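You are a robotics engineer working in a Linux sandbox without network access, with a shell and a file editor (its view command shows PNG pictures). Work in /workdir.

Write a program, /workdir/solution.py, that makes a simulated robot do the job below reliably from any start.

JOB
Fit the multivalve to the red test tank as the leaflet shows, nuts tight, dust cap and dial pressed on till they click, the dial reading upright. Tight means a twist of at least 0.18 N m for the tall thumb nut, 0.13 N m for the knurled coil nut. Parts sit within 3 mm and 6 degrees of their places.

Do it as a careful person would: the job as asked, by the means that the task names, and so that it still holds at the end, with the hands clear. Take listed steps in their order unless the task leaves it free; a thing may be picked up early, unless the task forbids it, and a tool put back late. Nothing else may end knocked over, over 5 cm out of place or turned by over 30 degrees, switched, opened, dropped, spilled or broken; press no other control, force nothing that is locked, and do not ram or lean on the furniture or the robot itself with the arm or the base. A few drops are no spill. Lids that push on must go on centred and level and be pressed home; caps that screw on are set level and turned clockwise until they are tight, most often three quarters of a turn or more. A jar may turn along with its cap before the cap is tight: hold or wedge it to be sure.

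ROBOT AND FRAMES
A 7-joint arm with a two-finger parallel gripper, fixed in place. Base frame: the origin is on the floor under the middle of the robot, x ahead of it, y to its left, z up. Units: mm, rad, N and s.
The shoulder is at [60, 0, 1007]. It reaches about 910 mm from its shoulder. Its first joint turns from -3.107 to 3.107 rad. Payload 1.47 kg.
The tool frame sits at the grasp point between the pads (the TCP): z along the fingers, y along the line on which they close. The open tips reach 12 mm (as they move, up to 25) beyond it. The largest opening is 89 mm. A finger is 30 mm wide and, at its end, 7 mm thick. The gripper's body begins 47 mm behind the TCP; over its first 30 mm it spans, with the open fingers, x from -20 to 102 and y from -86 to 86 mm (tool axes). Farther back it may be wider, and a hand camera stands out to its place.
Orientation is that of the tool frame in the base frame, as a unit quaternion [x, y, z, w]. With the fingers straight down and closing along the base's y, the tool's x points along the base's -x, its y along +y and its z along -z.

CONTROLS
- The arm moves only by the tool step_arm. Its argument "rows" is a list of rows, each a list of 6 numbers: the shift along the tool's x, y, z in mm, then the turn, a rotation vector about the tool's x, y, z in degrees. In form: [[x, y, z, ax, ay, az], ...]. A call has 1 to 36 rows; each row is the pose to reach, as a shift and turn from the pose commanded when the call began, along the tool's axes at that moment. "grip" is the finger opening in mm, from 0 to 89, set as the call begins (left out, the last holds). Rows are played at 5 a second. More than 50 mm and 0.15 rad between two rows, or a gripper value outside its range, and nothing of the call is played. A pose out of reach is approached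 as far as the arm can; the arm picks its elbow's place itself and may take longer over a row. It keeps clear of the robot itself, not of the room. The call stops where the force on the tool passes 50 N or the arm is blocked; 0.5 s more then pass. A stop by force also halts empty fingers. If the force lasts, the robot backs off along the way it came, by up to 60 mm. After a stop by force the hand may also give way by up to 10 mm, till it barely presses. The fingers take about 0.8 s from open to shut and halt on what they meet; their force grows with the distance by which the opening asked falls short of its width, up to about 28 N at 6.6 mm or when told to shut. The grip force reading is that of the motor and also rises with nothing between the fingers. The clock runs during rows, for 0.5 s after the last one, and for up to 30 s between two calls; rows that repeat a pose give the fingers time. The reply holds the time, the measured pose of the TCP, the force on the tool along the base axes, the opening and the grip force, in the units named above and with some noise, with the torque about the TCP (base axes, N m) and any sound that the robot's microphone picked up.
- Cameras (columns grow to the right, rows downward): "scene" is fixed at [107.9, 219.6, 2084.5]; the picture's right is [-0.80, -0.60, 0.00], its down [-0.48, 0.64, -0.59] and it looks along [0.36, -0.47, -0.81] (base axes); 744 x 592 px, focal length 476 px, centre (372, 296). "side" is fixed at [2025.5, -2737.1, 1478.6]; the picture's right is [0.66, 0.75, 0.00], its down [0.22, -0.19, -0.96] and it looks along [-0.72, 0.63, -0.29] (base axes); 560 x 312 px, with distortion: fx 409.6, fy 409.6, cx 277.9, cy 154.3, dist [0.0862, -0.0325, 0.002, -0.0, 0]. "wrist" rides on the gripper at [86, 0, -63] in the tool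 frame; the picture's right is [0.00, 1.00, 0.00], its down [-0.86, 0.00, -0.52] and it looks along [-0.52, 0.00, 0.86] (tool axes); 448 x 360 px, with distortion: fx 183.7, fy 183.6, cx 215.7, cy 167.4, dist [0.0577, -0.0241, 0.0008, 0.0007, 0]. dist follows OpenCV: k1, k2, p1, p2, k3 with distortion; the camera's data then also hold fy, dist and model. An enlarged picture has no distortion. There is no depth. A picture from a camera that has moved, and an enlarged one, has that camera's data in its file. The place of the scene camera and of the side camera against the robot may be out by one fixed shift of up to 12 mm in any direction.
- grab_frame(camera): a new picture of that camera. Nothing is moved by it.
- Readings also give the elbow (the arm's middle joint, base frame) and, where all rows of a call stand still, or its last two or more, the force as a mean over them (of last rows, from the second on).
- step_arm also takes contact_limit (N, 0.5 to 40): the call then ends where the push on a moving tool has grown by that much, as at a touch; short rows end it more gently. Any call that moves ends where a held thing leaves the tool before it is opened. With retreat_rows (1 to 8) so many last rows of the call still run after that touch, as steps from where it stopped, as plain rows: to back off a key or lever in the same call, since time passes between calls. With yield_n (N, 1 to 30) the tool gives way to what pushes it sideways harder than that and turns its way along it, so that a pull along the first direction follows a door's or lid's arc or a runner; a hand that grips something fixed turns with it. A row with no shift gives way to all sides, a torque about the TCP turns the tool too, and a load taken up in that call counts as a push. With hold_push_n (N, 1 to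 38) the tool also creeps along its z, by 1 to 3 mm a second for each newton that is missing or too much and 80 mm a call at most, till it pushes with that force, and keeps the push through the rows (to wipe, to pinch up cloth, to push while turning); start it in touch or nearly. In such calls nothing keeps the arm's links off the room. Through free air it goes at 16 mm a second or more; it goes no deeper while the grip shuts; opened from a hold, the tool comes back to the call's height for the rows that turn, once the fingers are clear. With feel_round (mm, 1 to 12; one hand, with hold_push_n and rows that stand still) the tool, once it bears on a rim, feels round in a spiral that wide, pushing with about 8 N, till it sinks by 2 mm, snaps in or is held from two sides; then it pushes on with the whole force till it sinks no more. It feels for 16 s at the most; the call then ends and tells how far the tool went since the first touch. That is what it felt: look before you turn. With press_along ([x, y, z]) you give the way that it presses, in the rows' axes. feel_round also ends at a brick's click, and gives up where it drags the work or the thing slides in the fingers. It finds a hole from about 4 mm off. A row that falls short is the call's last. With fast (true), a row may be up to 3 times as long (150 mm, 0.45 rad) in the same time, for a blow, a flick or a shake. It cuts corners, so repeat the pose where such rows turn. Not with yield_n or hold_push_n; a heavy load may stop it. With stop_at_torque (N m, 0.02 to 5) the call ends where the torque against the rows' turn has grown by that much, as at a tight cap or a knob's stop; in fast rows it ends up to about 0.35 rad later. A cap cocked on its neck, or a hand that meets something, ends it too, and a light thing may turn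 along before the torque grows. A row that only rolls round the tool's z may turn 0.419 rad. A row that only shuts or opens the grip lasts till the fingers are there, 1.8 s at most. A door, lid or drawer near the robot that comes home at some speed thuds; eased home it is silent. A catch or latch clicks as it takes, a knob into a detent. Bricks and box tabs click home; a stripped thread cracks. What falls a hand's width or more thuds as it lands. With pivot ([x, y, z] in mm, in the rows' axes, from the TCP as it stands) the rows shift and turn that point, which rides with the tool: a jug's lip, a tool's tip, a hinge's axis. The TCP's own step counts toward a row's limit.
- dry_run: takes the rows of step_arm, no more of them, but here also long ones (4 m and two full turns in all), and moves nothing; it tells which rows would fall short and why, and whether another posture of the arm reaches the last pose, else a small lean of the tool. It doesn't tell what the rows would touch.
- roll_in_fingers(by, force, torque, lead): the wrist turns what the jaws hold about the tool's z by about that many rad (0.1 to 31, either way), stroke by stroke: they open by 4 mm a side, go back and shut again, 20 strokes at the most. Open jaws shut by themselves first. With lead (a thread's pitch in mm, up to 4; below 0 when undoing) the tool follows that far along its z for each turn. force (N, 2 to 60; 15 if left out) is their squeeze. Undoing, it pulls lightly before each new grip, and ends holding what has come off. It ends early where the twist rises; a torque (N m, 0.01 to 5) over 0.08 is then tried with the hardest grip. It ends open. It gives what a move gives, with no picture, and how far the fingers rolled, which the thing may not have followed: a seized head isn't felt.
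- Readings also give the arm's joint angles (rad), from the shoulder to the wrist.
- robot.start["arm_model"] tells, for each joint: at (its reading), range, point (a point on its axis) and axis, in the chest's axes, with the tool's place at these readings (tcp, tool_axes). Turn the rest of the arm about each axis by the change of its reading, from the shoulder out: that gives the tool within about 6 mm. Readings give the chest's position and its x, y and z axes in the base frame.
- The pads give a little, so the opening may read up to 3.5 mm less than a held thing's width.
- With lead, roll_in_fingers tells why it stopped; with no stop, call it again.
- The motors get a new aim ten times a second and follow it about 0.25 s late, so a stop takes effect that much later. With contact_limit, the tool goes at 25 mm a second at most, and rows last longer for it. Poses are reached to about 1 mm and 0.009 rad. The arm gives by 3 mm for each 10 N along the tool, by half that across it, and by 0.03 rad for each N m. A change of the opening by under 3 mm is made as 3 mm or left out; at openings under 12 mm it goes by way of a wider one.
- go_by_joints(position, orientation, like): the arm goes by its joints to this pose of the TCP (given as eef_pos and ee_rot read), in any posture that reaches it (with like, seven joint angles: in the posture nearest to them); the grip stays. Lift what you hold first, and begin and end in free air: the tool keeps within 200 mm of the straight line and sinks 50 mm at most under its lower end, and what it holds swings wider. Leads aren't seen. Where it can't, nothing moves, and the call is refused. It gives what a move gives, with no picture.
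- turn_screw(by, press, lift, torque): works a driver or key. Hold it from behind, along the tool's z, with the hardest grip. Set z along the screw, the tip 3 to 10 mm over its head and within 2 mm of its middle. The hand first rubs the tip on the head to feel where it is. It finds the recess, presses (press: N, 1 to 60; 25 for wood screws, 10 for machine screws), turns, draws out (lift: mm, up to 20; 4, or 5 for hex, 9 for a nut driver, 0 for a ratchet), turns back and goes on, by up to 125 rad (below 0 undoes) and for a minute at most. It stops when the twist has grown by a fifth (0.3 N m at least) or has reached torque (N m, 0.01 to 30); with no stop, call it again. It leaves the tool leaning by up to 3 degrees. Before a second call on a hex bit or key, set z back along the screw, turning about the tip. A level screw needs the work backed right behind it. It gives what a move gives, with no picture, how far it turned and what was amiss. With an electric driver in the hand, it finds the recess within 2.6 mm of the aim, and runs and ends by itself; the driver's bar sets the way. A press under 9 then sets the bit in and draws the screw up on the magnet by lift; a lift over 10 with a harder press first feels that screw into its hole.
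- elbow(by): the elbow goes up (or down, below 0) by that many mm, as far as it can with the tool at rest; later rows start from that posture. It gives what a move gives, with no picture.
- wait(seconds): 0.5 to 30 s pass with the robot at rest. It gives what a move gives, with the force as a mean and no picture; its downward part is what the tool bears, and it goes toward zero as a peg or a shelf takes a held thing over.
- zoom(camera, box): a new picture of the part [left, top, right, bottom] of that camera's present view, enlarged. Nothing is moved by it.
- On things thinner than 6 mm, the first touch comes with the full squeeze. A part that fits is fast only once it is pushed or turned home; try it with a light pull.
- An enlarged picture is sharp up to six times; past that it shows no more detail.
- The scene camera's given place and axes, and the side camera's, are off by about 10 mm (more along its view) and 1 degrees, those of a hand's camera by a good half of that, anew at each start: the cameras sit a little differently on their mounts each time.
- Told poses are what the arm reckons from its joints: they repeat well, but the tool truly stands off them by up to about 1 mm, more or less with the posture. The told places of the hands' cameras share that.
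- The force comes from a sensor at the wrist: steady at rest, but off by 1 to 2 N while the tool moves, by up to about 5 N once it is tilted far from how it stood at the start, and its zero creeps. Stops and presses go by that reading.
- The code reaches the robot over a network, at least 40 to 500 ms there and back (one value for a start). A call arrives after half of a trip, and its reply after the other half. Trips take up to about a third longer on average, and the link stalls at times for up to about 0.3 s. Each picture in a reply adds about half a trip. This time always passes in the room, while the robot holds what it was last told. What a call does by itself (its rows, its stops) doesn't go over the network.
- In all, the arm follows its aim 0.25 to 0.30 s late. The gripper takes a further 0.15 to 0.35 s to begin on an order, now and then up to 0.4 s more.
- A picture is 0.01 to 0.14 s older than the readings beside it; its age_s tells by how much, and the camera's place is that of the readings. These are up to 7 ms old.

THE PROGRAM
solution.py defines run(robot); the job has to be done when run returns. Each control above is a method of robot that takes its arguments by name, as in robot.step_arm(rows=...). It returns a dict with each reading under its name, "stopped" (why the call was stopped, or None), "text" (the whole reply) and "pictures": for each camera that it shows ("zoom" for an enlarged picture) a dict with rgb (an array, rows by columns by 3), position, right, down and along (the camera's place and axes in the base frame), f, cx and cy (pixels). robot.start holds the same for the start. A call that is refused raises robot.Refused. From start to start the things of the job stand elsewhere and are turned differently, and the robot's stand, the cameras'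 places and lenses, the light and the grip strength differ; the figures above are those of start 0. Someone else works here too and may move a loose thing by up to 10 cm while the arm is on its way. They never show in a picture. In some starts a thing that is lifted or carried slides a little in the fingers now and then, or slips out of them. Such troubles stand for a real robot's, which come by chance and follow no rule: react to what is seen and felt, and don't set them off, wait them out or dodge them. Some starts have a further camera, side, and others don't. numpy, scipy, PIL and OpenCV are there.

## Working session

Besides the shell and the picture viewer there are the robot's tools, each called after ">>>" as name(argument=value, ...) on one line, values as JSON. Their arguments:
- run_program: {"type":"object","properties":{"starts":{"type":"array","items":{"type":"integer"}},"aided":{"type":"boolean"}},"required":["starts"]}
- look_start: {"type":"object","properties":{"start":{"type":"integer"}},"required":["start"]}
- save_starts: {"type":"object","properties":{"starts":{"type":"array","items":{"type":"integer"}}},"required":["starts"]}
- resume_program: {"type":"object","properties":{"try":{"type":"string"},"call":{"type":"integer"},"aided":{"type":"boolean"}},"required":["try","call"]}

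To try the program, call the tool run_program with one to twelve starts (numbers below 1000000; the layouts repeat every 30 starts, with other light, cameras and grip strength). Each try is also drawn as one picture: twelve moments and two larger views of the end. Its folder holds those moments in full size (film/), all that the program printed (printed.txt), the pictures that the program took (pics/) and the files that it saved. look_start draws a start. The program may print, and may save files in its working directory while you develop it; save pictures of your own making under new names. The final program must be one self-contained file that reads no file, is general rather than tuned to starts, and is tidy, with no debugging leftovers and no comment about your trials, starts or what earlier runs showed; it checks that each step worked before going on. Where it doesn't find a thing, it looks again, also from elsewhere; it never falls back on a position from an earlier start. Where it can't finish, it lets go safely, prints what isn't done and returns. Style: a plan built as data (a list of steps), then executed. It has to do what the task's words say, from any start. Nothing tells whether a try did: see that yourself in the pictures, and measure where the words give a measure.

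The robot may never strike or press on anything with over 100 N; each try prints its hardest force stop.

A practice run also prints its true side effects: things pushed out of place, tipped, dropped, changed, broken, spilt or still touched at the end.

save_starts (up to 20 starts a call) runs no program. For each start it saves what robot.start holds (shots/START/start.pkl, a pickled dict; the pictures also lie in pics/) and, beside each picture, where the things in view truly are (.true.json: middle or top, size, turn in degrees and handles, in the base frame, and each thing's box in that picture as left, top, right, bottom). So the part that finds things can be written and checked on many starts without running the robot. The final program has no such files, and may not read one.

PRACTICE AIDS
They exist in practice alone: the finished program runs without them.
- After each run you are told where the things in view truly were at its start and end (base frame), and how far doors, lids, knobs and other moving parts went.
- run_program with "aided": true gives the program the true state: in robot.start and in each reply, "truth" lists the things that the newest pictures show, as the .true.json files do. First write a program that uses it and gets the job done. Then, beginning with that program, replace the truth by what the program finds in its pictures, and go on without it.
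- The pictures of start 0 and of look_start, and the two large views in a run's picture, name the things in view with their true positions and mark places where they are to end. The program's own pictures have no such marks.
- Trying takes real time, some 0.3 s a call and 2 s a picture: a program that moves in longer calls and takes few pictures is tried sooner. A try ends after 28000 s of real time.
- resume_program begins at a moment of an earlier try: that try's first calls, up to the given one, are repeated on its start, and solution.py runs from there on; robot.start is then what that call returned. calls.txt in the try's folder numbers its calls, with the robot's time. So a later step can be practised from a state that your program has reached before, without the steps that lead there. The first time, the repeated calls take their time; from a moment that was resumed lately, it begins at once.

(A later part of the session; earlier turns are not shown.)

```bash
cd /workdir && cat src/10_geometry.py src/20_shapes.py
```

```text
"""Fits the multivalve to the red test tank in the order of the leaflet.

The wrist camera is calibrated on the tank, and every part is located by fitting the
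edges of its shape to enlarged pictures. Lengths are in mm, poses are 4 x 4 matrices.
"""
from contextlib import suppress
from dataclasses import dataclass
from functools import lru_cache, reduce
from itertools import islice

import cv2
import numpy as np
from scipy import ndimage
from scipy.spatial import cKDTree
from scipy.spatial.transform import Rotation

X, Y, Z = np.eye(3)
DEG = np.pi / 180


# ---------------------------------------------------------------- poses
# Most of these helpers also take stacks of vectors and poses.

def length(v):
    return np.linalg.norm(v, axis=-1)


def unit(v):
    return v / (length(v)[..., None] + 1e-12)


def dot(a, b):
    return (a * b).sum(-1)


def wrap(angle):
    return (angle + np.pi) % (2 * np.pi) - np.pi


def heading(v):
    return np.arctan2(v[..., 1], v[..., 0])


def between(a, b):
    return np.arccos(np.clip(dot(unit(a), unit(b)), -1, 1))


def circle(count):
    return np.arange(count) * 2 * np.pi / count


def choices(*values):
    """All combinations of the values, as one flat array for each of the lists."""
    return [column.ravel() for column in np.meshgrid(*values, indexing="ij")]


def shift(x, y=None, z=None):
    vector = np.asarray(x, float) if y is None else np.stack(np.broadcast_arrays(x, y, z), -1)
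    pose = np.zeros(vector.shape[:-1] + (4, 4)) + np.eye(4)
    pose[..., :3, 3] = vector
    return pose


def turn(vector, angle=None):
    """A turn by a rotation vector, or about a direction by an angle."""
    vector = np.asarray(vector if angle is None else vector * np.asarray(angle)[..., None], float)
    pose = shift(np.zeros_like(vector))
    pose[..., :3, :3] = Rotation.from_rotvec(vector.reshape(-1, 3)).as_matrix().reshape(vector.shape + (3,))
    return pose


def turn_of(pose):
    return Rotation.from_matrix(pose[..., :3, :3]).as_rotvec()


def turn_between(a, b):
    """The rotation vector of the shortest turn from direction a to direction b."""
    return unit(np.cross(a, b)) * between(a, b)[..., None]


def inverse(pose):
    return np.linalg.inv(pose)


def place(pose):
    return pose[..., :3, 3]


def axis(pose):
    return pose[..., :3, 2]


def yaw_of(pose):
    return heading(pose[..., :3, 0])


def apply(pose, points):
    points = np.asarray(points, float)
    offset = place(pose)[..., None, :] if pose.ndim > 2 and points.ndim > 1 else place(pose)
    return points @ np.swapaxes(pose[..., :3, :3], -1, -2) + offset


def put_at(pose, point):
    return shift(point - place(pose)) @ pose


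def raised(pose, by):
    return shift(0, 0, by) @ pose


def swung(pose, vector, pivot):
    """The pose after a turn about a point, both given in the base frame."""
    return shift(pivot) @ turn(vector) @ shift(-pivot) @ pose


def nudged(pose, change):
    """The pose after a shift and a turn, both given along its own axes."""
    return pose @ put_at(turn(change[3:6]), change[:3])


def gap(start, end):
    """The shift and the turn from one pose to another, along the axes of the first."""
    step = inverse(start) @ end
    return np.concatenate([place(step), turn_of(step)], -1)


def pointing_down(yaw):
    """A tool pose with the fingers straight down and the camera towards yaw."""
    return turn(Z, yaw) @ turn(X, np.pi)


# ---------------------------------------------------------------- solids

@dataclass(frozen=True)
class Tube:
    """An upright cylinder. edges: t top rim, b bottom rim, s sides, T and B the bore's rims."""
    x: float
    y: float
    radius: float
    low: float
    high: float
    bore: float = 0.0
    edges: str = "tsb"

    def distance(self, x, y, z):
        rho = np.sqrt((x - self.x) ** 2 + (y - self.y) ** 2)
        across = np.maximum(rho - self.radius, self.bore - rho) if self.bore else rho - self.radius
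        return beyond(across, np.maximum(self.low - z, z - self.high))

    def blocks(self, eye, rays, grow):
        ox, oy = eye[0] - self.x, eye[1] - self.y
        a = rays[:, 0] ** 2 + rays[:, 1] ** 2 + 1e-9
        middle = -(ox * rays[:, 0] + oy * rays[:, 1]) / a

        def half_chord(radius):
            return np.sqrt(np.maximum(middle ** 2 - (ox * ox + oy * oy - radius ** 2) / a, 0))

        ends = (np.array([[self.low - grow], [self.high + grow]]) - eye[2]) / (rays[:, 2] + 1e-9)
        half = half_chord(self.radius + grow)
        enter = np.maximum(np.maximum(ends.min(0), middle - half), 0)
        leave = np.minimum(np.minimum(ends.max(0), middle + half), 1)
        hit = enter < leave
        if self.bore:
            half = half_chord(self.bore - grow)
            hit &= (enter < middle - half) | (leave > middle + half)
        return hit

    def outline(self, eye, spacing):
        pieces = []
        for code, radius, z in (("t", self.radius, self.high), ("b", self.radius, self.low),
                                ("T", self.bore, self.high), ("B", self.bore, self.low)):
            if code in self.edges:
                count = int(np.clip(2 * np.pi * radius / spacing, 12, 120))
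                angles = circle(count)
                cos, sin = np.cos(angles), np.sin(angles)
                pieces.append(np.c_[self.x + radius * cos, self.y + radius * sin,
                                    np.full(count, z), -sin, cos, np.zeros(count)])
        away = np.hypot(eye[0] - self.x, eye[1] - self.y)
        if "s" in self.edges and away > 1.3 * self.radius:
            for side in (-1, 1):
                angle = np.arctan2(eye[1] - self.y, eye[0] - self.x) + side * np.arccos(self.radius / away)
                x, y = self.x + self.radius * np.cos(angle), self.y + self.radius * np.sin(angle)
                pieces.append(segment((x, y, self.low), (x, y, self.high), spacing))
        return pieces

    def hull(self):
        angles, heights = choices(circle(24), (self.low, self.high))
        return np.c_[self.x + self.radius * np.cos(angles), self.y + self.radius * np.sin(angles), heights]


@dataclass(frozen=True)
class Block:
    """A box between two corners. edges names the axes along which its edges show."""
    low: tuple
    high: tuple
    edges: str = "xyz"

    def distance(self, *coordinates):
        return beyond(*(np.maximum(low - at, at - high) for at, low, high in zip(coordinates, self.low, self.high)))

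    def blocks(self, eye, rays, grow):
        a = (np.array(self.low) - grow - eye) / (rays + 1e-9)
        b = (np.array(self.high) + grow - eye) / (rays + 1e-9)
        return np.maximum(np.minimum(a, b).max(1), 0) < np.minimum(np.maximum(a, b).min(1), 1)

    def outline(self, eye, spacing):
        corners = self.hull()
        return [segment(corners[i], corners[i | bit], spacing)
                for name, bit in zip("xyz", (4, 2, 1)) if name in self.edges
                for i in range(8) if not i & bit]

    def hull(self):
        return np.array(choices(*zip(self.low, self.high)), float).T


def beyond(*gaps):
    """The distance to a solid from the gaps along its axes; it is negative inside."""
    return np.sqrt(sum(np.maximum(gap, 0) ** 2 for gap in gaps)) + np.minimum(reduce(np.maximum, gaps), 0)


def segment(a, b, spacing):
    """Points along a line, each followed by the line's direction."""
    a, b = np.asarray(a, float), np.asarray(b, float)
    count = int(np.clip(length(b - a) / spacing, 1, 60))
    steps = (np.arange(count)[:, None] + 0.5) / count
    return np.c_[a + (b - a) * steps, np.tile(unit(b - a), (count, 1))]


@lru_cache(maxsize=256)
def hull_of(shape):
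    return np.vstack([solid.hull() for solid in shape])


def middle_of(shape, pose):
    hull = hull_of(shape)
    return apply(pose, (hull.min(0) + hull.max(0)) / 2)


def radius_of(shape):
    return length(hull_of(shape) - middle_of(shape, np.eye(4))).max()


def distance_to(shape, pose, points):
    local = np.ascontiguousarray(np.moveaxis(apply(inverse(pose), points), -1, 0), np.float32)
    return reduce(np.minimum, (solid.distance(*local) for solid in shape))


def hidden_by(shape, pose, eye, points, grow):
    """Which points are hidden from the eye by the shape, taken larger by grow."""
    back = inverse(pose)
    eye = apply(back, eye)
    rays = apply(back, points) - eye
    hidden = np.zeros(len(rays), bool)
    for solid in shape:
        hidden |= solid.blocks(eye, rays, grow)
    return hidden


# ---------------------------------------------------------------- the things of the job
# The tank's frame lies on its flange: x along the studs, y away from the label, z up.
# A part's frame lies on its axis at its underside; the valve's lies on top of its flange.

TANK_HEIGHT = 70.0
TANK_RADIUS = 85.0
STUDS = (-62.7, 70.3)
VALVE_SEAT = 11.0
DIAL_BOSS = (-17.5, 0.0)
FILLER = (17.8, -23.2)
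COIL_POST = (20.8, 17.2)

TANK = (Tube(0, 0, 40.1, -8, 0, edges="t"),
        Tube(0, 0, 20.3, 0, 2.5, 17.9, "T"),
        *(Tube(x, 0, 9.9, -18, 4.8, edges="t") for x in STUDS),
        *(Tube(x, 0, 2.6, 5, 18, edges="") for x in STUDS),
        Tube(0, 0, TANK_RADIUS, -66, -17, edges=""),
        Tube(0, 0, 76, -17, -10, edges=""),
        Block((-81, -81, -70), (81, 81, -66), ""),
        *(Tube(x, y, 7.5, -66, -60, edges="") for x in (-71, 71) for y in (-71, 71)))

VALVE = (Tube(0, 0, 39.9, -5.8, 0),
         *(Tube(x, 0, 11.3, -5.8, 0, 3.3, "tsbT") for x in STUDS),
         Block((-55, -9, -5.8), (-39, 9, 0), "x"),
         Block((39, -9, -5.8), (63, 9, 0), "x"),
         Tube(*DIAL_BOSS, 16.1, 0, 14.8, edges="ts"),
         Tube(*DIAL_BOSS, 13.6, 14.8, 20.4, edges="t"),
         Tube(*FILLER, 9.7, 0, 11, edges=""),
         Tube(*FILLER, 7.0, 11, 20.5, 4.0, "sT"),
         Tube(*COIL_POST, 8.7, 0, 6.5, edges=""),
         Tube(*COIL_POST, 6.0, 6.5, 32.8, edges="ts"),
         Tube(*COIL_POST, 2.5, 32.8, 40, edges=""),
         Tube(0, 0, 16, -62, -5.8, edges=""))
VALVE_STAND = (Tube(0, 0, 24.5, 0, 64, edges=""), Block((-41, -33, 0), (41, 33, 9), ""))

RING = (Tube(0, 0, 28, 0.4, 4.6, 21.4, "tsbTB"),)
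RING_STAND = (Block((-33, -7, 4), (33, 7, 11)), Block((-35, -14, 0), (35, 14, 4)))

THUMB_NUT = (Tube(0, 0, 10.9, 0.2, 3.0, 3.2, "tsbB"),
             Tube(0, 0, 7.1, 3.0, 22.2, edges="sb"),
             Tube(0, 0, 12.6, 22.2, 34.8, 3.0, "tsbT"))
DUST_CAP = (Tube(0, 0, 10.9, 0, 10, 8.0, "sbB"), Tube(0, 0, 10.9, 10, 15.8, edges="ts"))
DIAL = (Tube(0, 0, 18.5, 0, 6.5, 14.3, "sbB"), Tube(0, 0, 18.5, 6.5, 15.3, edges="s"),
        Tube(0, 0, 16.8, 15.3, 16.2, edges="t"))
COIL = (Tube(0, 0, 14, 0.2, 26.8, 6.6, "tsbTB"), Block((-6, 12, 13), (6, 18, 25)))
COIL_NUT = (Tube(0, 0, 11.2, 0.2, 14.8, 3.0, "tsbT"),)

# The leaflet's frame lies at the middle of its foot, leaning back with the board.
LEAFLET_LEAN = turn(-X * 33 * DEG)
LEAFLET = (Block((-218, -3, -8), (218, 110, 320)),)

# The work place beyond the white line, in the tank's frame.
NEXT_PLACE = (Block((350, -230, -70), (900, 500, -25), ""), Block((380, 70, -70), (900, 500, 230), ""))


@dataclass(frozen=True, eq=False)
class Kind:
    """A kind of part: band holds the heights between which the fingers take it across its radius."""
    name: str
    shape: tuple
    radius: float
    height: float
    band: tuple
    colour: str
    keyed: bool = False


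SEAL = Kind("seal ring", RING, 28.0, 5.0, (0.0, 5.0), "green")
BODY = Kind("multivalve", VALVE, 39.7, 40.0, (-5.8, 0.0), "yellow", keyed=True)
NUT = Kind("thumb nut", THUMB_NUT, 12.6, 35.0, (22.0, 35.0), "grey")
CAP = Kind("dust cap", DUST_CAP, 10.9, 15.8, (0.0, 15.8), "yellow")
GAUGE = Kind("dial", DIAL, 18.5, 16.2, (0.0, 16.2), "grey", keyed=True)
MAGNET = Kind("coil", COIL, 14.0, 27.0, (13.0, 25.0), "blue", keyed=True)
KNOB = Kind("coil nut", COIL_NUT, 11.3, 15.0, (0.0, 15.0), "grey")
HOLDER = Kind("ring stand", RING_STAND, 38.0, 11.0, (0.0, 0.0), "grey")
SMALL_KINDS = (SEAL, NUT, CAP, GAUGE, MAGNET, KNOB)


def tip_reach(opening):
    """How far the fingertips stand beyond the TCP."""
    return float(np.sqrt(55.0 ** 2 - ((opening - 18) / 2) ** 2) - 30)


@lru_cache(maxsize=64)
def hand_in_view(opening):
    """The fingers and the gripper's body, as far as the wrist camera sees them."""
    tip, half = tip_reach(opening), opening / 2
    solids = [Block((-24, -54, -150), (24, 54, -46))]
    for side in (-1, 1):
        for x, inner, outer, low, high in ((16, 0, 7, tip - 42, tip), (8, 7, 14, tip - 55, tip - 8),
                                           (15, -4, 43, -75, tip - 42)):
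            ys = sorted((side * (half + inner), side * (half + outer)))
            solids.append(Block((-x, ys[0], low), (x, ys[1], high)))
    return tuple(solids)


def skin(low, high, spacing, need=0.0, wish=0.0):
    """Points all over a box, each followed by the room that it needs and the further room that it would like."""
    points = np.array(choices(*[np.linspace(a, b, int(np.ceil((b - a) / spacing)) + 1)
                                for a, b in zip(low, high)])).T
    points = points[((points == low) | (points == high)).any(1)]
    return np.c_[points, np.tile((need, wish), (len(points), 1))]


@lru_cache(maxsize=64)
def hand_points(opening, width):
    """The hand with its camera in the tool's frame, as points with the room that they need.

    The fingers are taken both at the opening and shut to the width.
    """
    tip, half = tip_reach(opening), opening / 2
    knuckle = [skin((-15, half + out, tip - back), (15, half + out, tip - back), 10, 1, max(out / 7 - 2.5, 0))
               for out, back in ((0, 42), (10, 42), (20, 40), (31, 49), (42, 58), (42, 72), (42, 85))]
    finger = np.vstack([skin((-15, half, tip - 16), (15, half + 7, tip), 4.3),
                        skin((-15, width / 2, tip_reach(width)), (15, width / 2 + 7, tip_reach(width)), 4.3),
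                        skin((-15, half + 7, tip - 42), (15, half + 7, tip - 22), 7.5),
                        skin((-8, half + 14, tip - 36), (8, half + 14, tip - 8), 8),
                        *knuckle])
    return np.vstack([finger, finger * (1, -1, 1, 1, 1),
                      skin((-20, -50, -75), (20, 50, -49), 13, 3),
                      skin((-33, -48, -145), (33, 48, -80), 22, 7),
                      skin((-53, -28, -113), (-53, 28, -77), 12, 3),
                      skin((34, -22, -83), (100, 22, -49), 12, 3),
                      [(0, 0, z, 48, 0) for z in (-160, -200, -240)]])
```

```bash
cd /workdir && cat src/70_finding.py
```

```text
# ---------------------------------------------------------------- finding things

def find_leaflet(picture, tank):
    """The pose of the leaflet, whose white margin stands out from what lies round it."""
    foot = np.arange(-200, 201, 20.0)
    rise = np.arange(15, 160, 20.0)
    inside = np.array([(x, 0, 4) for x in foot] + [(x, 0, z) for x in (-206, 206) for z in rise])
    outward = np.vstack([np.tile(-Z, (len(foot), 1)), np.tile(-X, (len(rise), 1)), np.tile(X, (len(rise), 1))])
    light = np.log(picture.smooth.min(2) + 10)
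    best, reach = np.array([45.0, 170.0, 0.0]), np.array([130.0, 100.0, 24.0])
    for step in (np.array([10.0, 5.0, 2.0]), np.array([3.0, 1.5, 0.6])):
        x, y, yaw = choices(*[b + np.arange(-r, r + 0.1, s) for b, r, s in zip(best, reach, step)])
        poses = tank @ shift(x, y, -TANK_HEIGHT) @ turn(Z, yaw * DEG) @ LEAFLET_LEAN
        inner, outer = (picture.project(apply(poses, inside + outward * away)) for away in (0, 11))
        contrast = np.clip(sample(light, inner) - sample(light, outer), -0.1, 0.3) * picture.shows(inner)
        k = contrast.sum(1).argmax()
        best, reach = np.array([x[k], y[k], yaw[k]]), 2 * step
    return poses[k]


def colour_masks(tint):
    """Where each colour is, given the logarithms of the colours against that of the bench."""
    red, green, blue = np.moveaxis(tint, -1, 0)
    return {"yellow": (np.minimum(red, green) - blue > 0.45) & (red > green), "blue": blue - red > 0.4,
            "green": green - np.maximum(red, blue) > 0.2, "grey": np.ptp(tint, axis=-1) < 0.35}


class TopView:
    """A picture laid out on the bench's top, with each cell's colour against the bare top."""

    def __init__(self, picture, bench, points, solids):
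        self.picture, self.points = picture, points
        self.step = length(points[0, 1] - points[0, 0])
        pixels = picture.project(points)
        free = picture.shows(pixels, 3) & (bench.margin(points) > -4)
        free[free] = ~picture.hides(points[free], solids, 2.0)
        self.free = ndimage.binary_erosion(free, iterations=2, border_value=1)
        logs = np.log(sample(picture.smooth if self.step < 2 else picture.rgb.astype(np.float32), pixels) + 8)
        self.usual = np.median(logs[self.free], 0) if self.free.any() else np.zeros(3)
        logs = np.where(self.free[..., None], logs - self.usual, 0)
        bare = cv2.medianBlur(np.clip(logs * 80 + 128, 0, 255).astype(np.uint8), int(36 / self.step) * 2 + 1)
        tint = logs - (bare - 128.0) / 80
        self.brass = logs[..., :2].min(2) - logs[..., 2] > 0.45
        self.light, self.colours = tint.mean(2), colour_masks(tint)
        self.busy = np.sqrt(self.blurred((self.light - self.blurred(self.light, 3)) ** 2, 3))
        chroma = length(tint - self.light[..., None])
        self.odd = np.minimum(np.max([np.abs(self.light) / 0.5, chroma / 0.3, self.busy / 0.12], 0), 1) * self.free

    @classmethod
    def round(cls, picture, bench, point, solids):
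        """The view of the patch on which a part at that point shows."""
        x, y = np.meshgrid(np.arange(-55.0, 56), np.arange(-55.0, 56))
        middle = picture.on_level(picture.project(point), bench.level)[0]
        return cls(picture, bench, middle + np.stack([x, y, 0 * x], -1), solids)

    def blurred(self, values, radius):
        return cv2.GaussianBlur(values.astype(np.float32), (0, 0), radius / self.step)

    def covered(self, shape, pose, grow=0.0):
        flat = self.points.reshape(-1, 3)
        return hidden_by(shape, pose, self.picture.eye, flat, grow).reshape(self.free.shape)

    def patch(self, mask):
        """The middle and the area of the mask's largest patch."""
        labels, _ = ndimage.label(ndimage.binary_closing(mask, iterations=int(8 / self.step)))
        sizes = np.bincount(labels[labels > 0], minlength=1)
        return self.points[labels == sizes.argmax()].mean(0), sizes.max() * self.step ** 2

    def spots(self):
        """Places where something small stands out from the bench, the clearest first."""
        strength = self.blurred(self.odd, 5) / (self.blurred(self.free, 5) * 0.7 + 0.3)
        found = []
        while strength.max() > 0.58 and len(found) < 14:
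            point = self.points.reshape(-1, 3)[strength.argmax()]
            for _ in range(4):
                weights = self.odd ** 3 * (length(self.points - point) < 26) + 1e-9
                point = (self.points * weights[..., None]).sum((0, 1)) / weights.sum()
            strength[length(self.points - self.points.reshape(-1, 3)[strength.argmax()]) < 15] = 0
            strength[length(self.points - point) < 27] = 0
            if all(length(point - other) > 12 for other in found):
                found.append(point)
        return found

    def likeness(self, kind, pose):
        """How well the cells that a part would cover agree with its looks; about 1 at best."""
        inside = self.covered(kind.shape, pose, -0.5) & self.free
        beside = self.covered(kind.shape, pose, 7.0) & ~self.covered(kind.shape, pose, 2.5) & self.free
        if inside.sum() < 60:
            return -1.0
        share = {name: mask[inside].mean() for name, mask in self.colours.items()}
        light, apart = self.light[inside], self.odd[inside].mean() - self.odd[beside].sum() / (beside.sum() + 1)
        if kind.colour != "grey":
            return apart + min(share[kind.colour], 0.6) - 0.3 - 2 * (share[kind.colour] < 0.25)
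        if share["yellow"] + share["blue"] + share["green"] > 0.3:
            return -1.0
        if kind is GAUGE and axis(pose)[2] > 0.7:
            return apart + min(face_match(self.picture, pose), 0.7) * 2 - 1
        shine = np.percentile(light, 90) - np.median(light) + np.percentile(light, 95)
        return apart + np.clip(shine if kind is NUT else -shine, -0.3, 0.2)


def face_match(picture, poses):
    """For each pose of the dial, how well the picture agrees with the scale and letters on its face."""
    x, y = grid(0.8, 16, 16).T
    x, y = (values[np.hypot(x, y) < 15.5] for values in (x, y))
    scale = (np.abs(np.hypot(x, y + 3) - 11.2) < 2.85) & (np.abs(np.arctan2(x, y + 3)) < 80 * DEG)
    ink = scale + 0.5 * ((np.abs(x) < 8.5) & (np.abs(y + 9.3) < 3)) + 1.0 * (np.hypot(x, y + 3) < 2)
    points = apply(poses, np.c_[x, y, 0 * x + GAUGE.height])
    shown = ~picture.hides(points.reshape(-1, 3)).reshape(points.shape[:-1])
    dark = -sample(picture.smooth, picture.project(points)).min(-1)
    dark, ink = (values - (values * shown).sum(-1, keepdims=True) / (shown.sum(-1, keepdims=True) + 1e-9)
                 for values in (dark, ink))
    return dot(unit(dark * shown), unit(ink * shown))


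def outline_of(kind):
    """The part's shape without what tells its turn about its own axis."""
    return kind.shape[:1] if kind is MAGNET else kind.shape


def upended(kind, pose):
    """The pose that fills the same room with the part's ends swapped."""
    return pose @ shift(0, 0, kind.height) @ turn(Y, np.pi)


def resting_poses(kind):
    """Lists of poses in which a part can rest with its middle over the origin, one for each attitude."""
    def toppled(about, degrees):
        poses = turn(Z, circle(24)) @ turn(about, degrees * DEG) @ shift(0, 0, -kind.height / 2)
        return raised(poses, -apply(poses[0], hull_of(kind.shape))[:, 2].min())

    if kind is SEAL:
        return [[np.eye(4)], [shift(0, 0, HOLDER.height)]]
    if kind is BODY:
        return [shift(0, 0, 36.5) @ turn(Z, circle(36)) @ turn(X, side * 59 * DEG) for side in (-1, 1)]
    if kind is HOLDER:
        return [turn(Z, circle(40)[:20])]
    # The coil can lean on its plug and the thumb nut on its foot; the coil and its nut look alike from both ends.
    leaning = {MAGNET: [toppled(-X, 72)], NUT: [toppled(Y, 84.5)]}.get(kind, [])
    on_head = [] if kind in (MAGNET, KNOB) else [[upended(kind, np.eye(4))]]
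    return [[np.eye(4)], *on_head, *leaning, toppled(Y, 90)]


def resting_slack(kind, pose):
    """The slack of a part on the bench: free along the top, tight in height and tilt."""
    up = np.abs(pose[2, :3])
    return np.r_[4 - 3.6 * up / up.max(), np.where(up[:2] > 0.5, 0.15, 0.02), 0.08 * (kind in (BODY, HOLDER))]


def plug_fit(pictures, poses, solids):
    """The coil's pose, among turns of the given ones about their axes, with the plug best borne out."""
    def fit(pose):
        others = [*solids, (COIL[:1], pose)]
        support = np.concatenate([match_edges(picture, COIL[1:], pose, others, 1.0, 0.8).support
                                  for picture in pictures])
        return Fit(pose, support.sum() / (len(support) + 1e-9), len(support))

    best = max((fit(pose @ turn(Z, spin)) for pose in poses for spin in circle(72)), key=lambda f: f.evidence)
    return max((fit(best.pose @ turn(Z, spin * DEG)) for spin in range(-4, 5)), key=lambda f: f.evidence)


def dial_turned(picture, pose, reach):
    """The dial's pose, turned about its axis by up to reach degrees to where its face agrees best."""
    for spins in (np.arange(-reach, reach + 1, 6), np.arange(-6, 6.1, 0.5)):
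        poses = pose @ turn(Z, spins * DEG)
        pose = poses[face_match(picture, poses).argmax()]
    return pose


def with_its_turn(picture, kind, pose, solids):
    """The pose of a keyed part with its turn about its own axis made out."""
    if kind is MAGNET and pose[2, 1] > -0.7:
        return plug_fit([picture], [pose, upended(kind, pose)], solids).pose
    if kind is GAUGE and axis(pose) @ unit(picture.eye - place(pose)) > 0.3:
        return dial_turned(picture, pose, 180)
    return pose


def fit_upright(picture, shape, point, solids):
    """Fits a large upright thing of any yaw near the point."""
    tries = search([picture], shape, shift(point) @ turn(Z, circle(40)), grid(3, 27, 27, 0), 3, solids, keep=4)
    return max((refine([picture], shape, pose, (6, 6, 1, 0.01, 0.01, 0.1), solids, (4, 3, 2, 1.2, 0.8))
                for _, pose in tries), key=lambda fit: fit.evidence)


def fit_hung(picture, seat, solids):
    """Fits the valve as it may hang over its seat, high and tilted, when an ear has caught on its stud."""
    heights, pitches, rolls = choices((3, 7, 11), *[np.arange(-10, 11, 5) * DEG] * 2)
    poses = raised(seat, heights) @ turn(Y, pitches) @ turn(X, rolls)
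    tries = search([picture], VALVE, poses, grid(1.5, 3, 3, 1.5), 1.5, solids, keep=3)
    return max((refine([picture], VALVE, pose, (2, 2, 3, 0.1, 0.1, 0.05), solids, (2, 1.5, 1, 0.7))
                for _, pose in tries), key=lambda fit: fit.evidence)


def own_support(picture, shape, pose, solids):
    """The support of those edges that cannot be the outlines of other things."""
    match = match_edges(picture, shape, pose, solids, 1.0, 0.6)
    points = apply(pose, match.points)
    own = ~np.any([hidden_by(*solid, picture.eye, points, 2.0) for solid in solids], 0)
    return match.support[own].sum() / (own.sum() + 5)


def places_of_colour(views, kind, points, solids):
    """Those places among the points where the views agree on the kind's colour, the clearest first."""
    votes, size = np.ones(len(points)), radius_of(kind.shape)
    for view in views:
        picture, pixels = view.picture, view.picture.project(points)
        mask = colour_masks(np.log(picture.smooth + 8) - view.usual)[kind.colour].astype(np.float32)
        shown = picture.shows(pixels) & ~picture.hides(points, solids)
        votes *= np.where(shown, sample(cv2.GaussianBlur(mask, (0, 0), 1.5), pixels), 0.6)
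    points = points[votes > 0.5]
    while len(points) > 10:
        counts = cKDTree(points).query_ball_point(points, 0.6 * size, return_length=True)
        point = points[counts.argmax()]
        for _ in range(4):
            point = points[length(points - point) < (2 if kind is SEAL else 1) * size].mean(0)
        yield point
        points = points[np.minimum(length(points - point), length(points - points[counts.argmax()])) > size]


def attitudes_of(kind):
    """Turns that cover all the ways in which a fallen part may lie."""
    if kind is BODY:
        yaws, pitches, rolls = choices(circle(36), (0, -20, 20), (0, 30, 59, 85, 155, 205, 275, 301, 330))
        return turn(Z, yaws) @ turn(Y, pitches * DEG) @ turn(X, rolls * DEG)
    tilts = np.arange(0, {SEAL: 61, MAGNET: 91, KNOB: 91}.get(kind, 181), 15) * DEG
    return np.concatenate([turn(Z, circle(int(23 * np.sin(tilt)) + 1)) @ turn(Y, tilt) for tilt in tilts])


def fit_fallen(pictures, kind, point, solids):
    """Fits a part that lies round the point in any attitude."""
    shape = outline_of(kind)
    middle, step = (np.zeros(3), 3.0) if kind is BODY else (middle_of(shape, np.eye(4)), 2.0)
    poses = shift(point) @ attitudes_of(kind) @ shift(-middle)
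    tries = search(pictures, shape, poses, grid(step, *[4 * step] * 3), step, solids, keep=6)
    slack = (4, 4, 4, 0.2, 0.2, 0.2 * (kind is BODY))
    return max((refine(pictures, shape, pose, slack, solids, (2 * step, step, 1.5, 1, 0.7)) for _, pose in tries),
               key=lambda fit: fit.evidence)


@dataclass
class Sighting:
    kind: Kind
    pose: np.ndarray
    score: float


def sighting_of(view, kind, fit, solids):
    """Rates the reading that a part of the kind lies as fitted."""
    pose = with_its_turn(view.picture, kind, fit.pose, solids)
    score = (view.likeness(kind, pose) + fit.quality + 0.4 * np.tanh(fit.evidence / 50)
             - 2 * max(0.5 - own_support(view.picture, outline_of(kind), pose, solids), 0))
    if kind in (GAUGE, KNOB) and abs(axis(pose)[2]) < 0.5:
        # On their sides these show nothing telling but their outlines.
        score += np.clip(2.5 * (fit.quality - 0.68), -0.3, 0.3)
    return Sighting(kind, pose, score)


def identify(picture, bench, point, solids, kinds, earlier=()):
    """What lies on the bench near the point and how, the likeliest reading first. Earlier readings are tried too."""
    view, fixed = TopView.round(picture, bench, point, solids), bench.solids(*bench.parts())
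    centre, sightings = view.points[55, 55], []

    def settled(kind, pose):
        return locate(picture, outline_of(kind), pose, grid(0.75, 4.5, 4.5, 0), resting_slack(kind, pose), solids)

    def has_room(kind, pose):
        return kind in (SEAL, HOLDER) or bench.distance(apply(pose, hull_of(outline_of(kind))), fixed, 1).min() > -4.5

    spots = [spot for spot in view.spots() if length(spot - centre) < 32]
    for kind in kinds:
        if kind.colour == "grey":
            spot = min(spots, key=lambda spot: length(spot - centre), default=None)
        else:
            cells = view.points[view.colours[kind.colour] & (length(view.points - centre) < 45)]
            spot = cells.mean(0) if len(cells) > (300 if kind is SEAL else 120) else None
        shape, step = outline_of(kind), 2.5 if kind is HOLDER else 1.5
        reach = step * (9 if kind.colour == "grey" else 6)
        for poses in resting_poses(kind) if spot is not None else ():
            middle = picture.on_level(picture.project(spot), bench.level + middle_of(shape, poses[0])[2])[0]
            poses = shift(middle[0], middle[1], bench.level) @ np.array(poses)
            tries = search([picture], shape, poses, grid(step, reach, reach, 0), step, solids, keep=len(poses))
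            fits = [refine([picture], shape, pose, resting_slack(kind, pose), solids, (1.2 * step, 1.2, 0.8, 0.6))
                    for pose in islice((pose for _, pose in tries if has_room(kind, pose)), 3)]
            if fits:
                fit = max(fits, key=lambda fit: fit.evidence)
                fit = settled(kind, fit.pose) if kind.colour == "grey" and fit.quality > 0.25 else fit
                sightings.append(sighting_of(view, kind, fit, solids))
    for part in earlier:
        if part.kind in kinds and part.kind.colour == "grey" and part.middle[2] < bench.level + 25:
            sightings.append(sighting_of(view, part.kind, settled(part.kind, part.pose), solids))
    return sorted(sightings, key=lambda sighting: -sighting.score)
```

```bash
cd /workdir && cat src/75_scout.py
```

```text
SURE_SCORE = 1.3


class Scout:
    """Takes the camera to places with a clear view, and keeps the bench's list of things true."""

    def __init__(self, arm, eye, bench, wanted):
        self.arm, self.eye, self.bench = arm, eye, bench
        self.wanted = list(wanted)
        x, y = np.meshgrid(*(np.arange(low, high, 2.0) for low, high in zip(*WORK_AREA)))
        self.cells = apply(bench.tank, np.stack([x, y, 0 * x - TANK_HEIGHT], -1))
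        self.seen = np.zeros(x.shape, bool)
        self.focus = place(bench.tank)
        self.dismissed = []
        self.least_score = SURE_SCORE

    def lookouts(self, point, radius, distance, slant, side=None, without=()):
        """Tool poses with a clear view of a ball round the point, the most convenient first.

        slant is the wished angle of the view from straight down, side its wished heading.
        """
        arm, eye = self.arm, self.eye
        slants, sides, scales, leans, yaws = choices(
            np.unique(np.maximum(slant + np.array([-15, 0, 15, 30]) * DEG, 0)), circle(8), (1, 1.35),
            np.array([0, 16, 32, 48]) * DEG, np.arange(-135, 136, 30) * DEG)
        keep = (slants > 0) | (sides == 0)
        slants, sides, scales, leans, yaws = (values[keep] for values in (slants, sides, scales, leans, yaws))
        eyes = point + axis(turn(Z, sides) @ turn(Y, slants)) * distance * scales[:, None]
        tools = turn(Z, arm.bearing(point)) @ turn(Y, -leans) @ pointing_down(yaws)
        tools = put_at(tools, eyes - apply(tools, place(eye.on_hand)))
        seen = unit(dot(inverse(tools @ eye.on_hand)[:, :3, :3], (point - eyes)[:, None]))
        spread = np.arctan(radius / distance / scales)
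        framed = ((np.arctan2(seen[:, 1], seen[:, 2]) - spread > -42 * DEG) & (seen[:, 1] < 0.1)
                  & (np.abs(np.arctan2(seen[:, 0], seen[:, 2])) + spread < 48 * DEG))
        cost = (arm.posture(tools).strain + np.abs(slants - slant) / (12 * DEG) + 3 * (scales - 1) + leans
                + 0.3 * length(gap(arm.aim, tools)[:, 3:]) + np.abs(seen[:, 0]) + np.where(framed, 0, np.inf))
        if side is not None:
            cost += 1.5 * np.abs(wrap(sides - side))
        order = np.argsort(cost)[:300]
        order = order[np.isfinite(cost[order])]
        room, height = self.bench.clearance(tools[order], arm.opening, self.bench.solids())
        order = order[(room > 12) & (height > 20)][:80]
        targets = point + 0.6 * min(radius, 30) * np.array([0 * X, X, -X, Y, -Y])
        for k in order:
            blockers = self.bench.solids(*without) + [(hand_in_view(round(arm.opening)), tools[k])]
            cost[k] += 8 * np.any([hidden_by(*solid, eyes[k], targets, 0) for solid in blockers], 0).mean()
        return tools[order[np.argsort(cost[order])]]

    def visit(self, point, radius, distance, slant=0.0, side=None, without=()):
        """Goes to a place with a view of the point; tells whether there was a way."""
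        return any(map(self.bench.travel, self.lookouts(point, radius, distance, slant, side, without)[:12]))

    def overview(self):
        """Looks over the whole work place from high above."""
        arm, bench = self.arm, self.bench
        arm.grip(0)
        arm.go(arm.line(arm.aim, self.eye.viewpoint(apply(bench.tank, (0, -20, -TANK_HEIGHT)), 0, 26 * DEG, 420)))
        picture = self.eye.wide()
        bench.add(LEAFLET, find_leaflet(picture, bench.tank))
        self.take_stock(picture)

    def missing(self):
        return {kind for kind in self.wanted if self.wanted.count(kind) > len(self.bench.parts([kind]))}

    def forget(self, point):
        """Something is gone from the point, so its surroundings have to be seen anew."""
        self.focus = point
        self.seen &= length(self.cells - point) > 200
        self.dismissed = [other for other in self.dismissed if length(other - point) > 60]

    def top_view(self, picture):
        return TopView(picture, self.bench, self.cells, self.bench.solids(*self.bench.parts()))

    def take_stock(self, picture):
        """Strikes off the parts that a wide picture shows to be gone, and examines what is new in it."""
        bench = self.bench
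        if BODY in self.missing():
            self.note_valve(picture)
        view = self.top_view(picture)
        rays = self.cells - picture.eye
        sharp = view.free & (length(rays) < 620) & (unit(rays)[..., 2] < -0.6)
        for part in bench.parts():
            cells = view.covered(part.shape, part.pose, -1)
            if (cells & sharp).sum() > 0.6 * cells.sum() and view.odd[cells & sharp].mean() < 0.3:
                bench.things.remove(part)
                self.forget(part.middle)
        self.seen |= sharp
        for spot in view.spots():
            point = picture.on_level(picture.project(spot), bench.level + 10)[0]
            known = any(distance_to(thing.shape, thing.pose, point) < 8 for thing in bench.things if thing.kind)
            doubts = sum(length(point - other) < 20 for other in self.dismissed)
            if known or doubts > 1 or not (self.missing() or length(point - self.focus) < 100):
                continue
            if not self.examine(point):
                self.dismissed.append(point)
                self.seen &= (length(self.cells - spot) > 18) | (doubts > 0)

    def note_valve(self, picture):
        """Lists the valve, if a wide picture shows it. Where it is first seen, its stand is under it."""
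        bench = self.bench
        view = TopView(picture, bench, self.cells + 35 * Z, [solid for solid in bench.solids() if solid[0] is LEAFLET])
        spot, area = view.patch(view.brass)
        if area < 1200:
            return
        high = picture.on_level(picture.project(spot), bench.level + TANK_HEIGHT)[0]
        fit = fit_upright(self.eye.close(high, 105), VALVE, high, bench.solids())
        first = all(thing.shape is not VALVE_STAND for thing in bench.things)
        if fit.quality > (0.42 if first else 0.6):
            bench.add(VALVE, fit.pose, BODY)
            if first:
                bench.add(VALVE_STAND, raised(fit.pose, -TANK_HEIGHT))
        elif not first:
            self.find_fallen(BODY, spot + 10 * Z)

    def find_fallen(self, kind, centre):
        """Looks from three sides for a part that lies anyhow round the centre; returns it, if it is there."""
        bench, solids, views = self.bench, self.bench.solids(), []
        for side in self.arm.bearing(centre) + circle(3) + np.pi:
            if self.visit(centre, 90, 220, 25 * DEG, side):
                views.append(self.top_view(self.eye.close(centre, 95)))
        if len(views) < 2:
            return None
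        points = centre + grid(3.0, 96, 96, 42)
        room = bench.distance(points, solids, 99)
        points = points[(room > 1) & (room < 2 * radius_of(kind.shape)) & (length(points - centre) < 96)]
        pictures, fits = [view.picture for view in views], []
        for point in islice(places_of_colour(views, kind, points, solids), 1 if kind is BODY else 10):
            fits.append(fit_fallen(pictures, kind, point, solids))
        if kind not in (SEAL, BODY):
            fits = [fit for fit in fits if bench.distance(middle_of(kind.shape, fit.pose)[None], solids, 9) > 5]
        fit = max(fits, key=lambda fit: fit.quality, default=None)
        if fit is None or fit.quality < {BODY: 0.34, SEAL: 0.45, MAGNET: 0.5}.get(kind, 0.56):
            return None
        return bench.add(kind.shape, plug_fit(pictures, [fit.pose, upended(kind, fit.pose)], solids).pose
                         if kind is MAGNET else fit.pose, kind)

    def examine(self, point):
        """Lists anew what lies at the point, from an enlarged picture; returns it, if it is made out."""
        bench = self.bench
        picture = self.eye.close(point, 42)
        earlier = [part for part in bench.parts() if length(part.middle - point) < 20]
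        bench.things = [thing for thing in bench.things if thing not in earlier]
        kinds = [kind for kind in SMALL_KINDS if kind in self.wanted]
        for _ in range(2):
            stand = [] if bench.parts([HOLDER]) else [HOLDER]
            sightings = identify(picture, bench, point, bench.solids(), kinds + stand, earlier)
            if not sightings or sightings[0].score < self.least_score:
                break
            thing = bench.add(sightings[0].kind.shape, sightings[0].pose, sightings[0].kind)
            if thing.kind is not SEAL:
                return thing if kinds else bench.things[-2]
            kinds, point = [], thing.middle
        return None if kinds else bench.things[-1]

    def search(self, done):
        """Looks at the unseen patches of the bench, those near the focus first, until done."""
        bench = self.bench
        flat = self.cells.reshape(-1, 3)
        for _ in range(16):
            if done():
                return
            taken = bench.distance(flat + 8 * Z, bench.solids(), 10).reshape(self.seen.shape) < 6
            unseen = (~self.seen & ~taken).astype(np.float32)
            worth = ((cv2.GaussianBlur(unseen, (0, 0), 3) > 0.6) * np.sqrt(cv2.GaussianBlur(unseen, (0, 0), 15))
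                     * np.exp(-length(self.cells - self.focus) / 100))
            if worth.max() == 0:
                return
            point = flat[worth.argmax()]
            if self.visit(point, 70, 250):
                self.take_stock(self.eye.wide())
            self.seen |= length(self.cells - point) < 45

    def inspect(self, part):
        """Looks at a part and its neighbours from close by; returns it as it lies now, if it is there."""
        bench, kind, self.focus = self.bench, part.kind, part.middle
        if not self.visit(part.middle, *((90, 230) if kind is BODY else (36, 170)), without=[part]):
            raise Setback(f"there is no way to look at the {kind.name}")
        if kind is BODY:
            fit = locate(self.eye.close(part.middle, 95), VALVE, part.pose, grid(1.5, 4.5, 4.5, 0),
                         resting_slack(BODY, part.pose), bench.solids(part))
            part.pose = fit.pose
            if fit.quality < 0.34:
                bench.things.remove(part)
                return None
        picture = self.eye.wide()
        self.take_stock(picture)
        for other in bench.parts():
            rim = apply(other.pose, hull_of(other.shape))
            shown = picture.shows(picture.project(rim)) & ~picture.hides(rim, bench.solids(other))
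            if other is part or (length(other.middle - part.middle) < 85 and shown.mean() > 0.85):
                self.examine(other.middle)
        part = next((other for other in bench.parts([kind]) if length(other.middle - self.focus) < 30), None)
        if part and (kind is MAGNET or (kind in (CAP, GAUGE) and abs(axis(part.pose)[2]) < 0.5)):
            side = heading(part.pose[:3, 1] if kind is MAGNET else axis(part.pose))
            if self.visit(part.middle, 36, 150, 40 * DEG, side, without=[part]):
                part = self.examine(part.middle)
        return part if part and part.kind is kind else None

    def find(self, kind):
        """A loose part of the kind, freshly measured. Each new survey of the bench asks for less likeness."""
        self.arm.grip(0)
        self.least_score = SURE_SCORE
        for survey in range(3):
            for _ in range(4):
                # A lost part may lie in the way, so all of the kind have to be accounted for.
                self.search(lambda: kind not in self.missing())
                if kind in self.missing() and (survey < 2 or not self.bench.parts([kind])):
                    break
                listed = min(self.bench.parts([kind]), key=lambda part: length(part.middle - self.focus))
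                if part := self.inspect(listed):
                    return part
                self.forget(listed.middle)
                self.least_score -= 0.03
            if part := self.find_fallen(kind, place(self.bench.tank) + 15 * Z):
                return part
            self.seen[:], self.dismissed = False, []
            self.least_score = SURE_SCORE - 0.12 * (survey + 1)
        raise Missing(f"the {kind.name} was not found")
```

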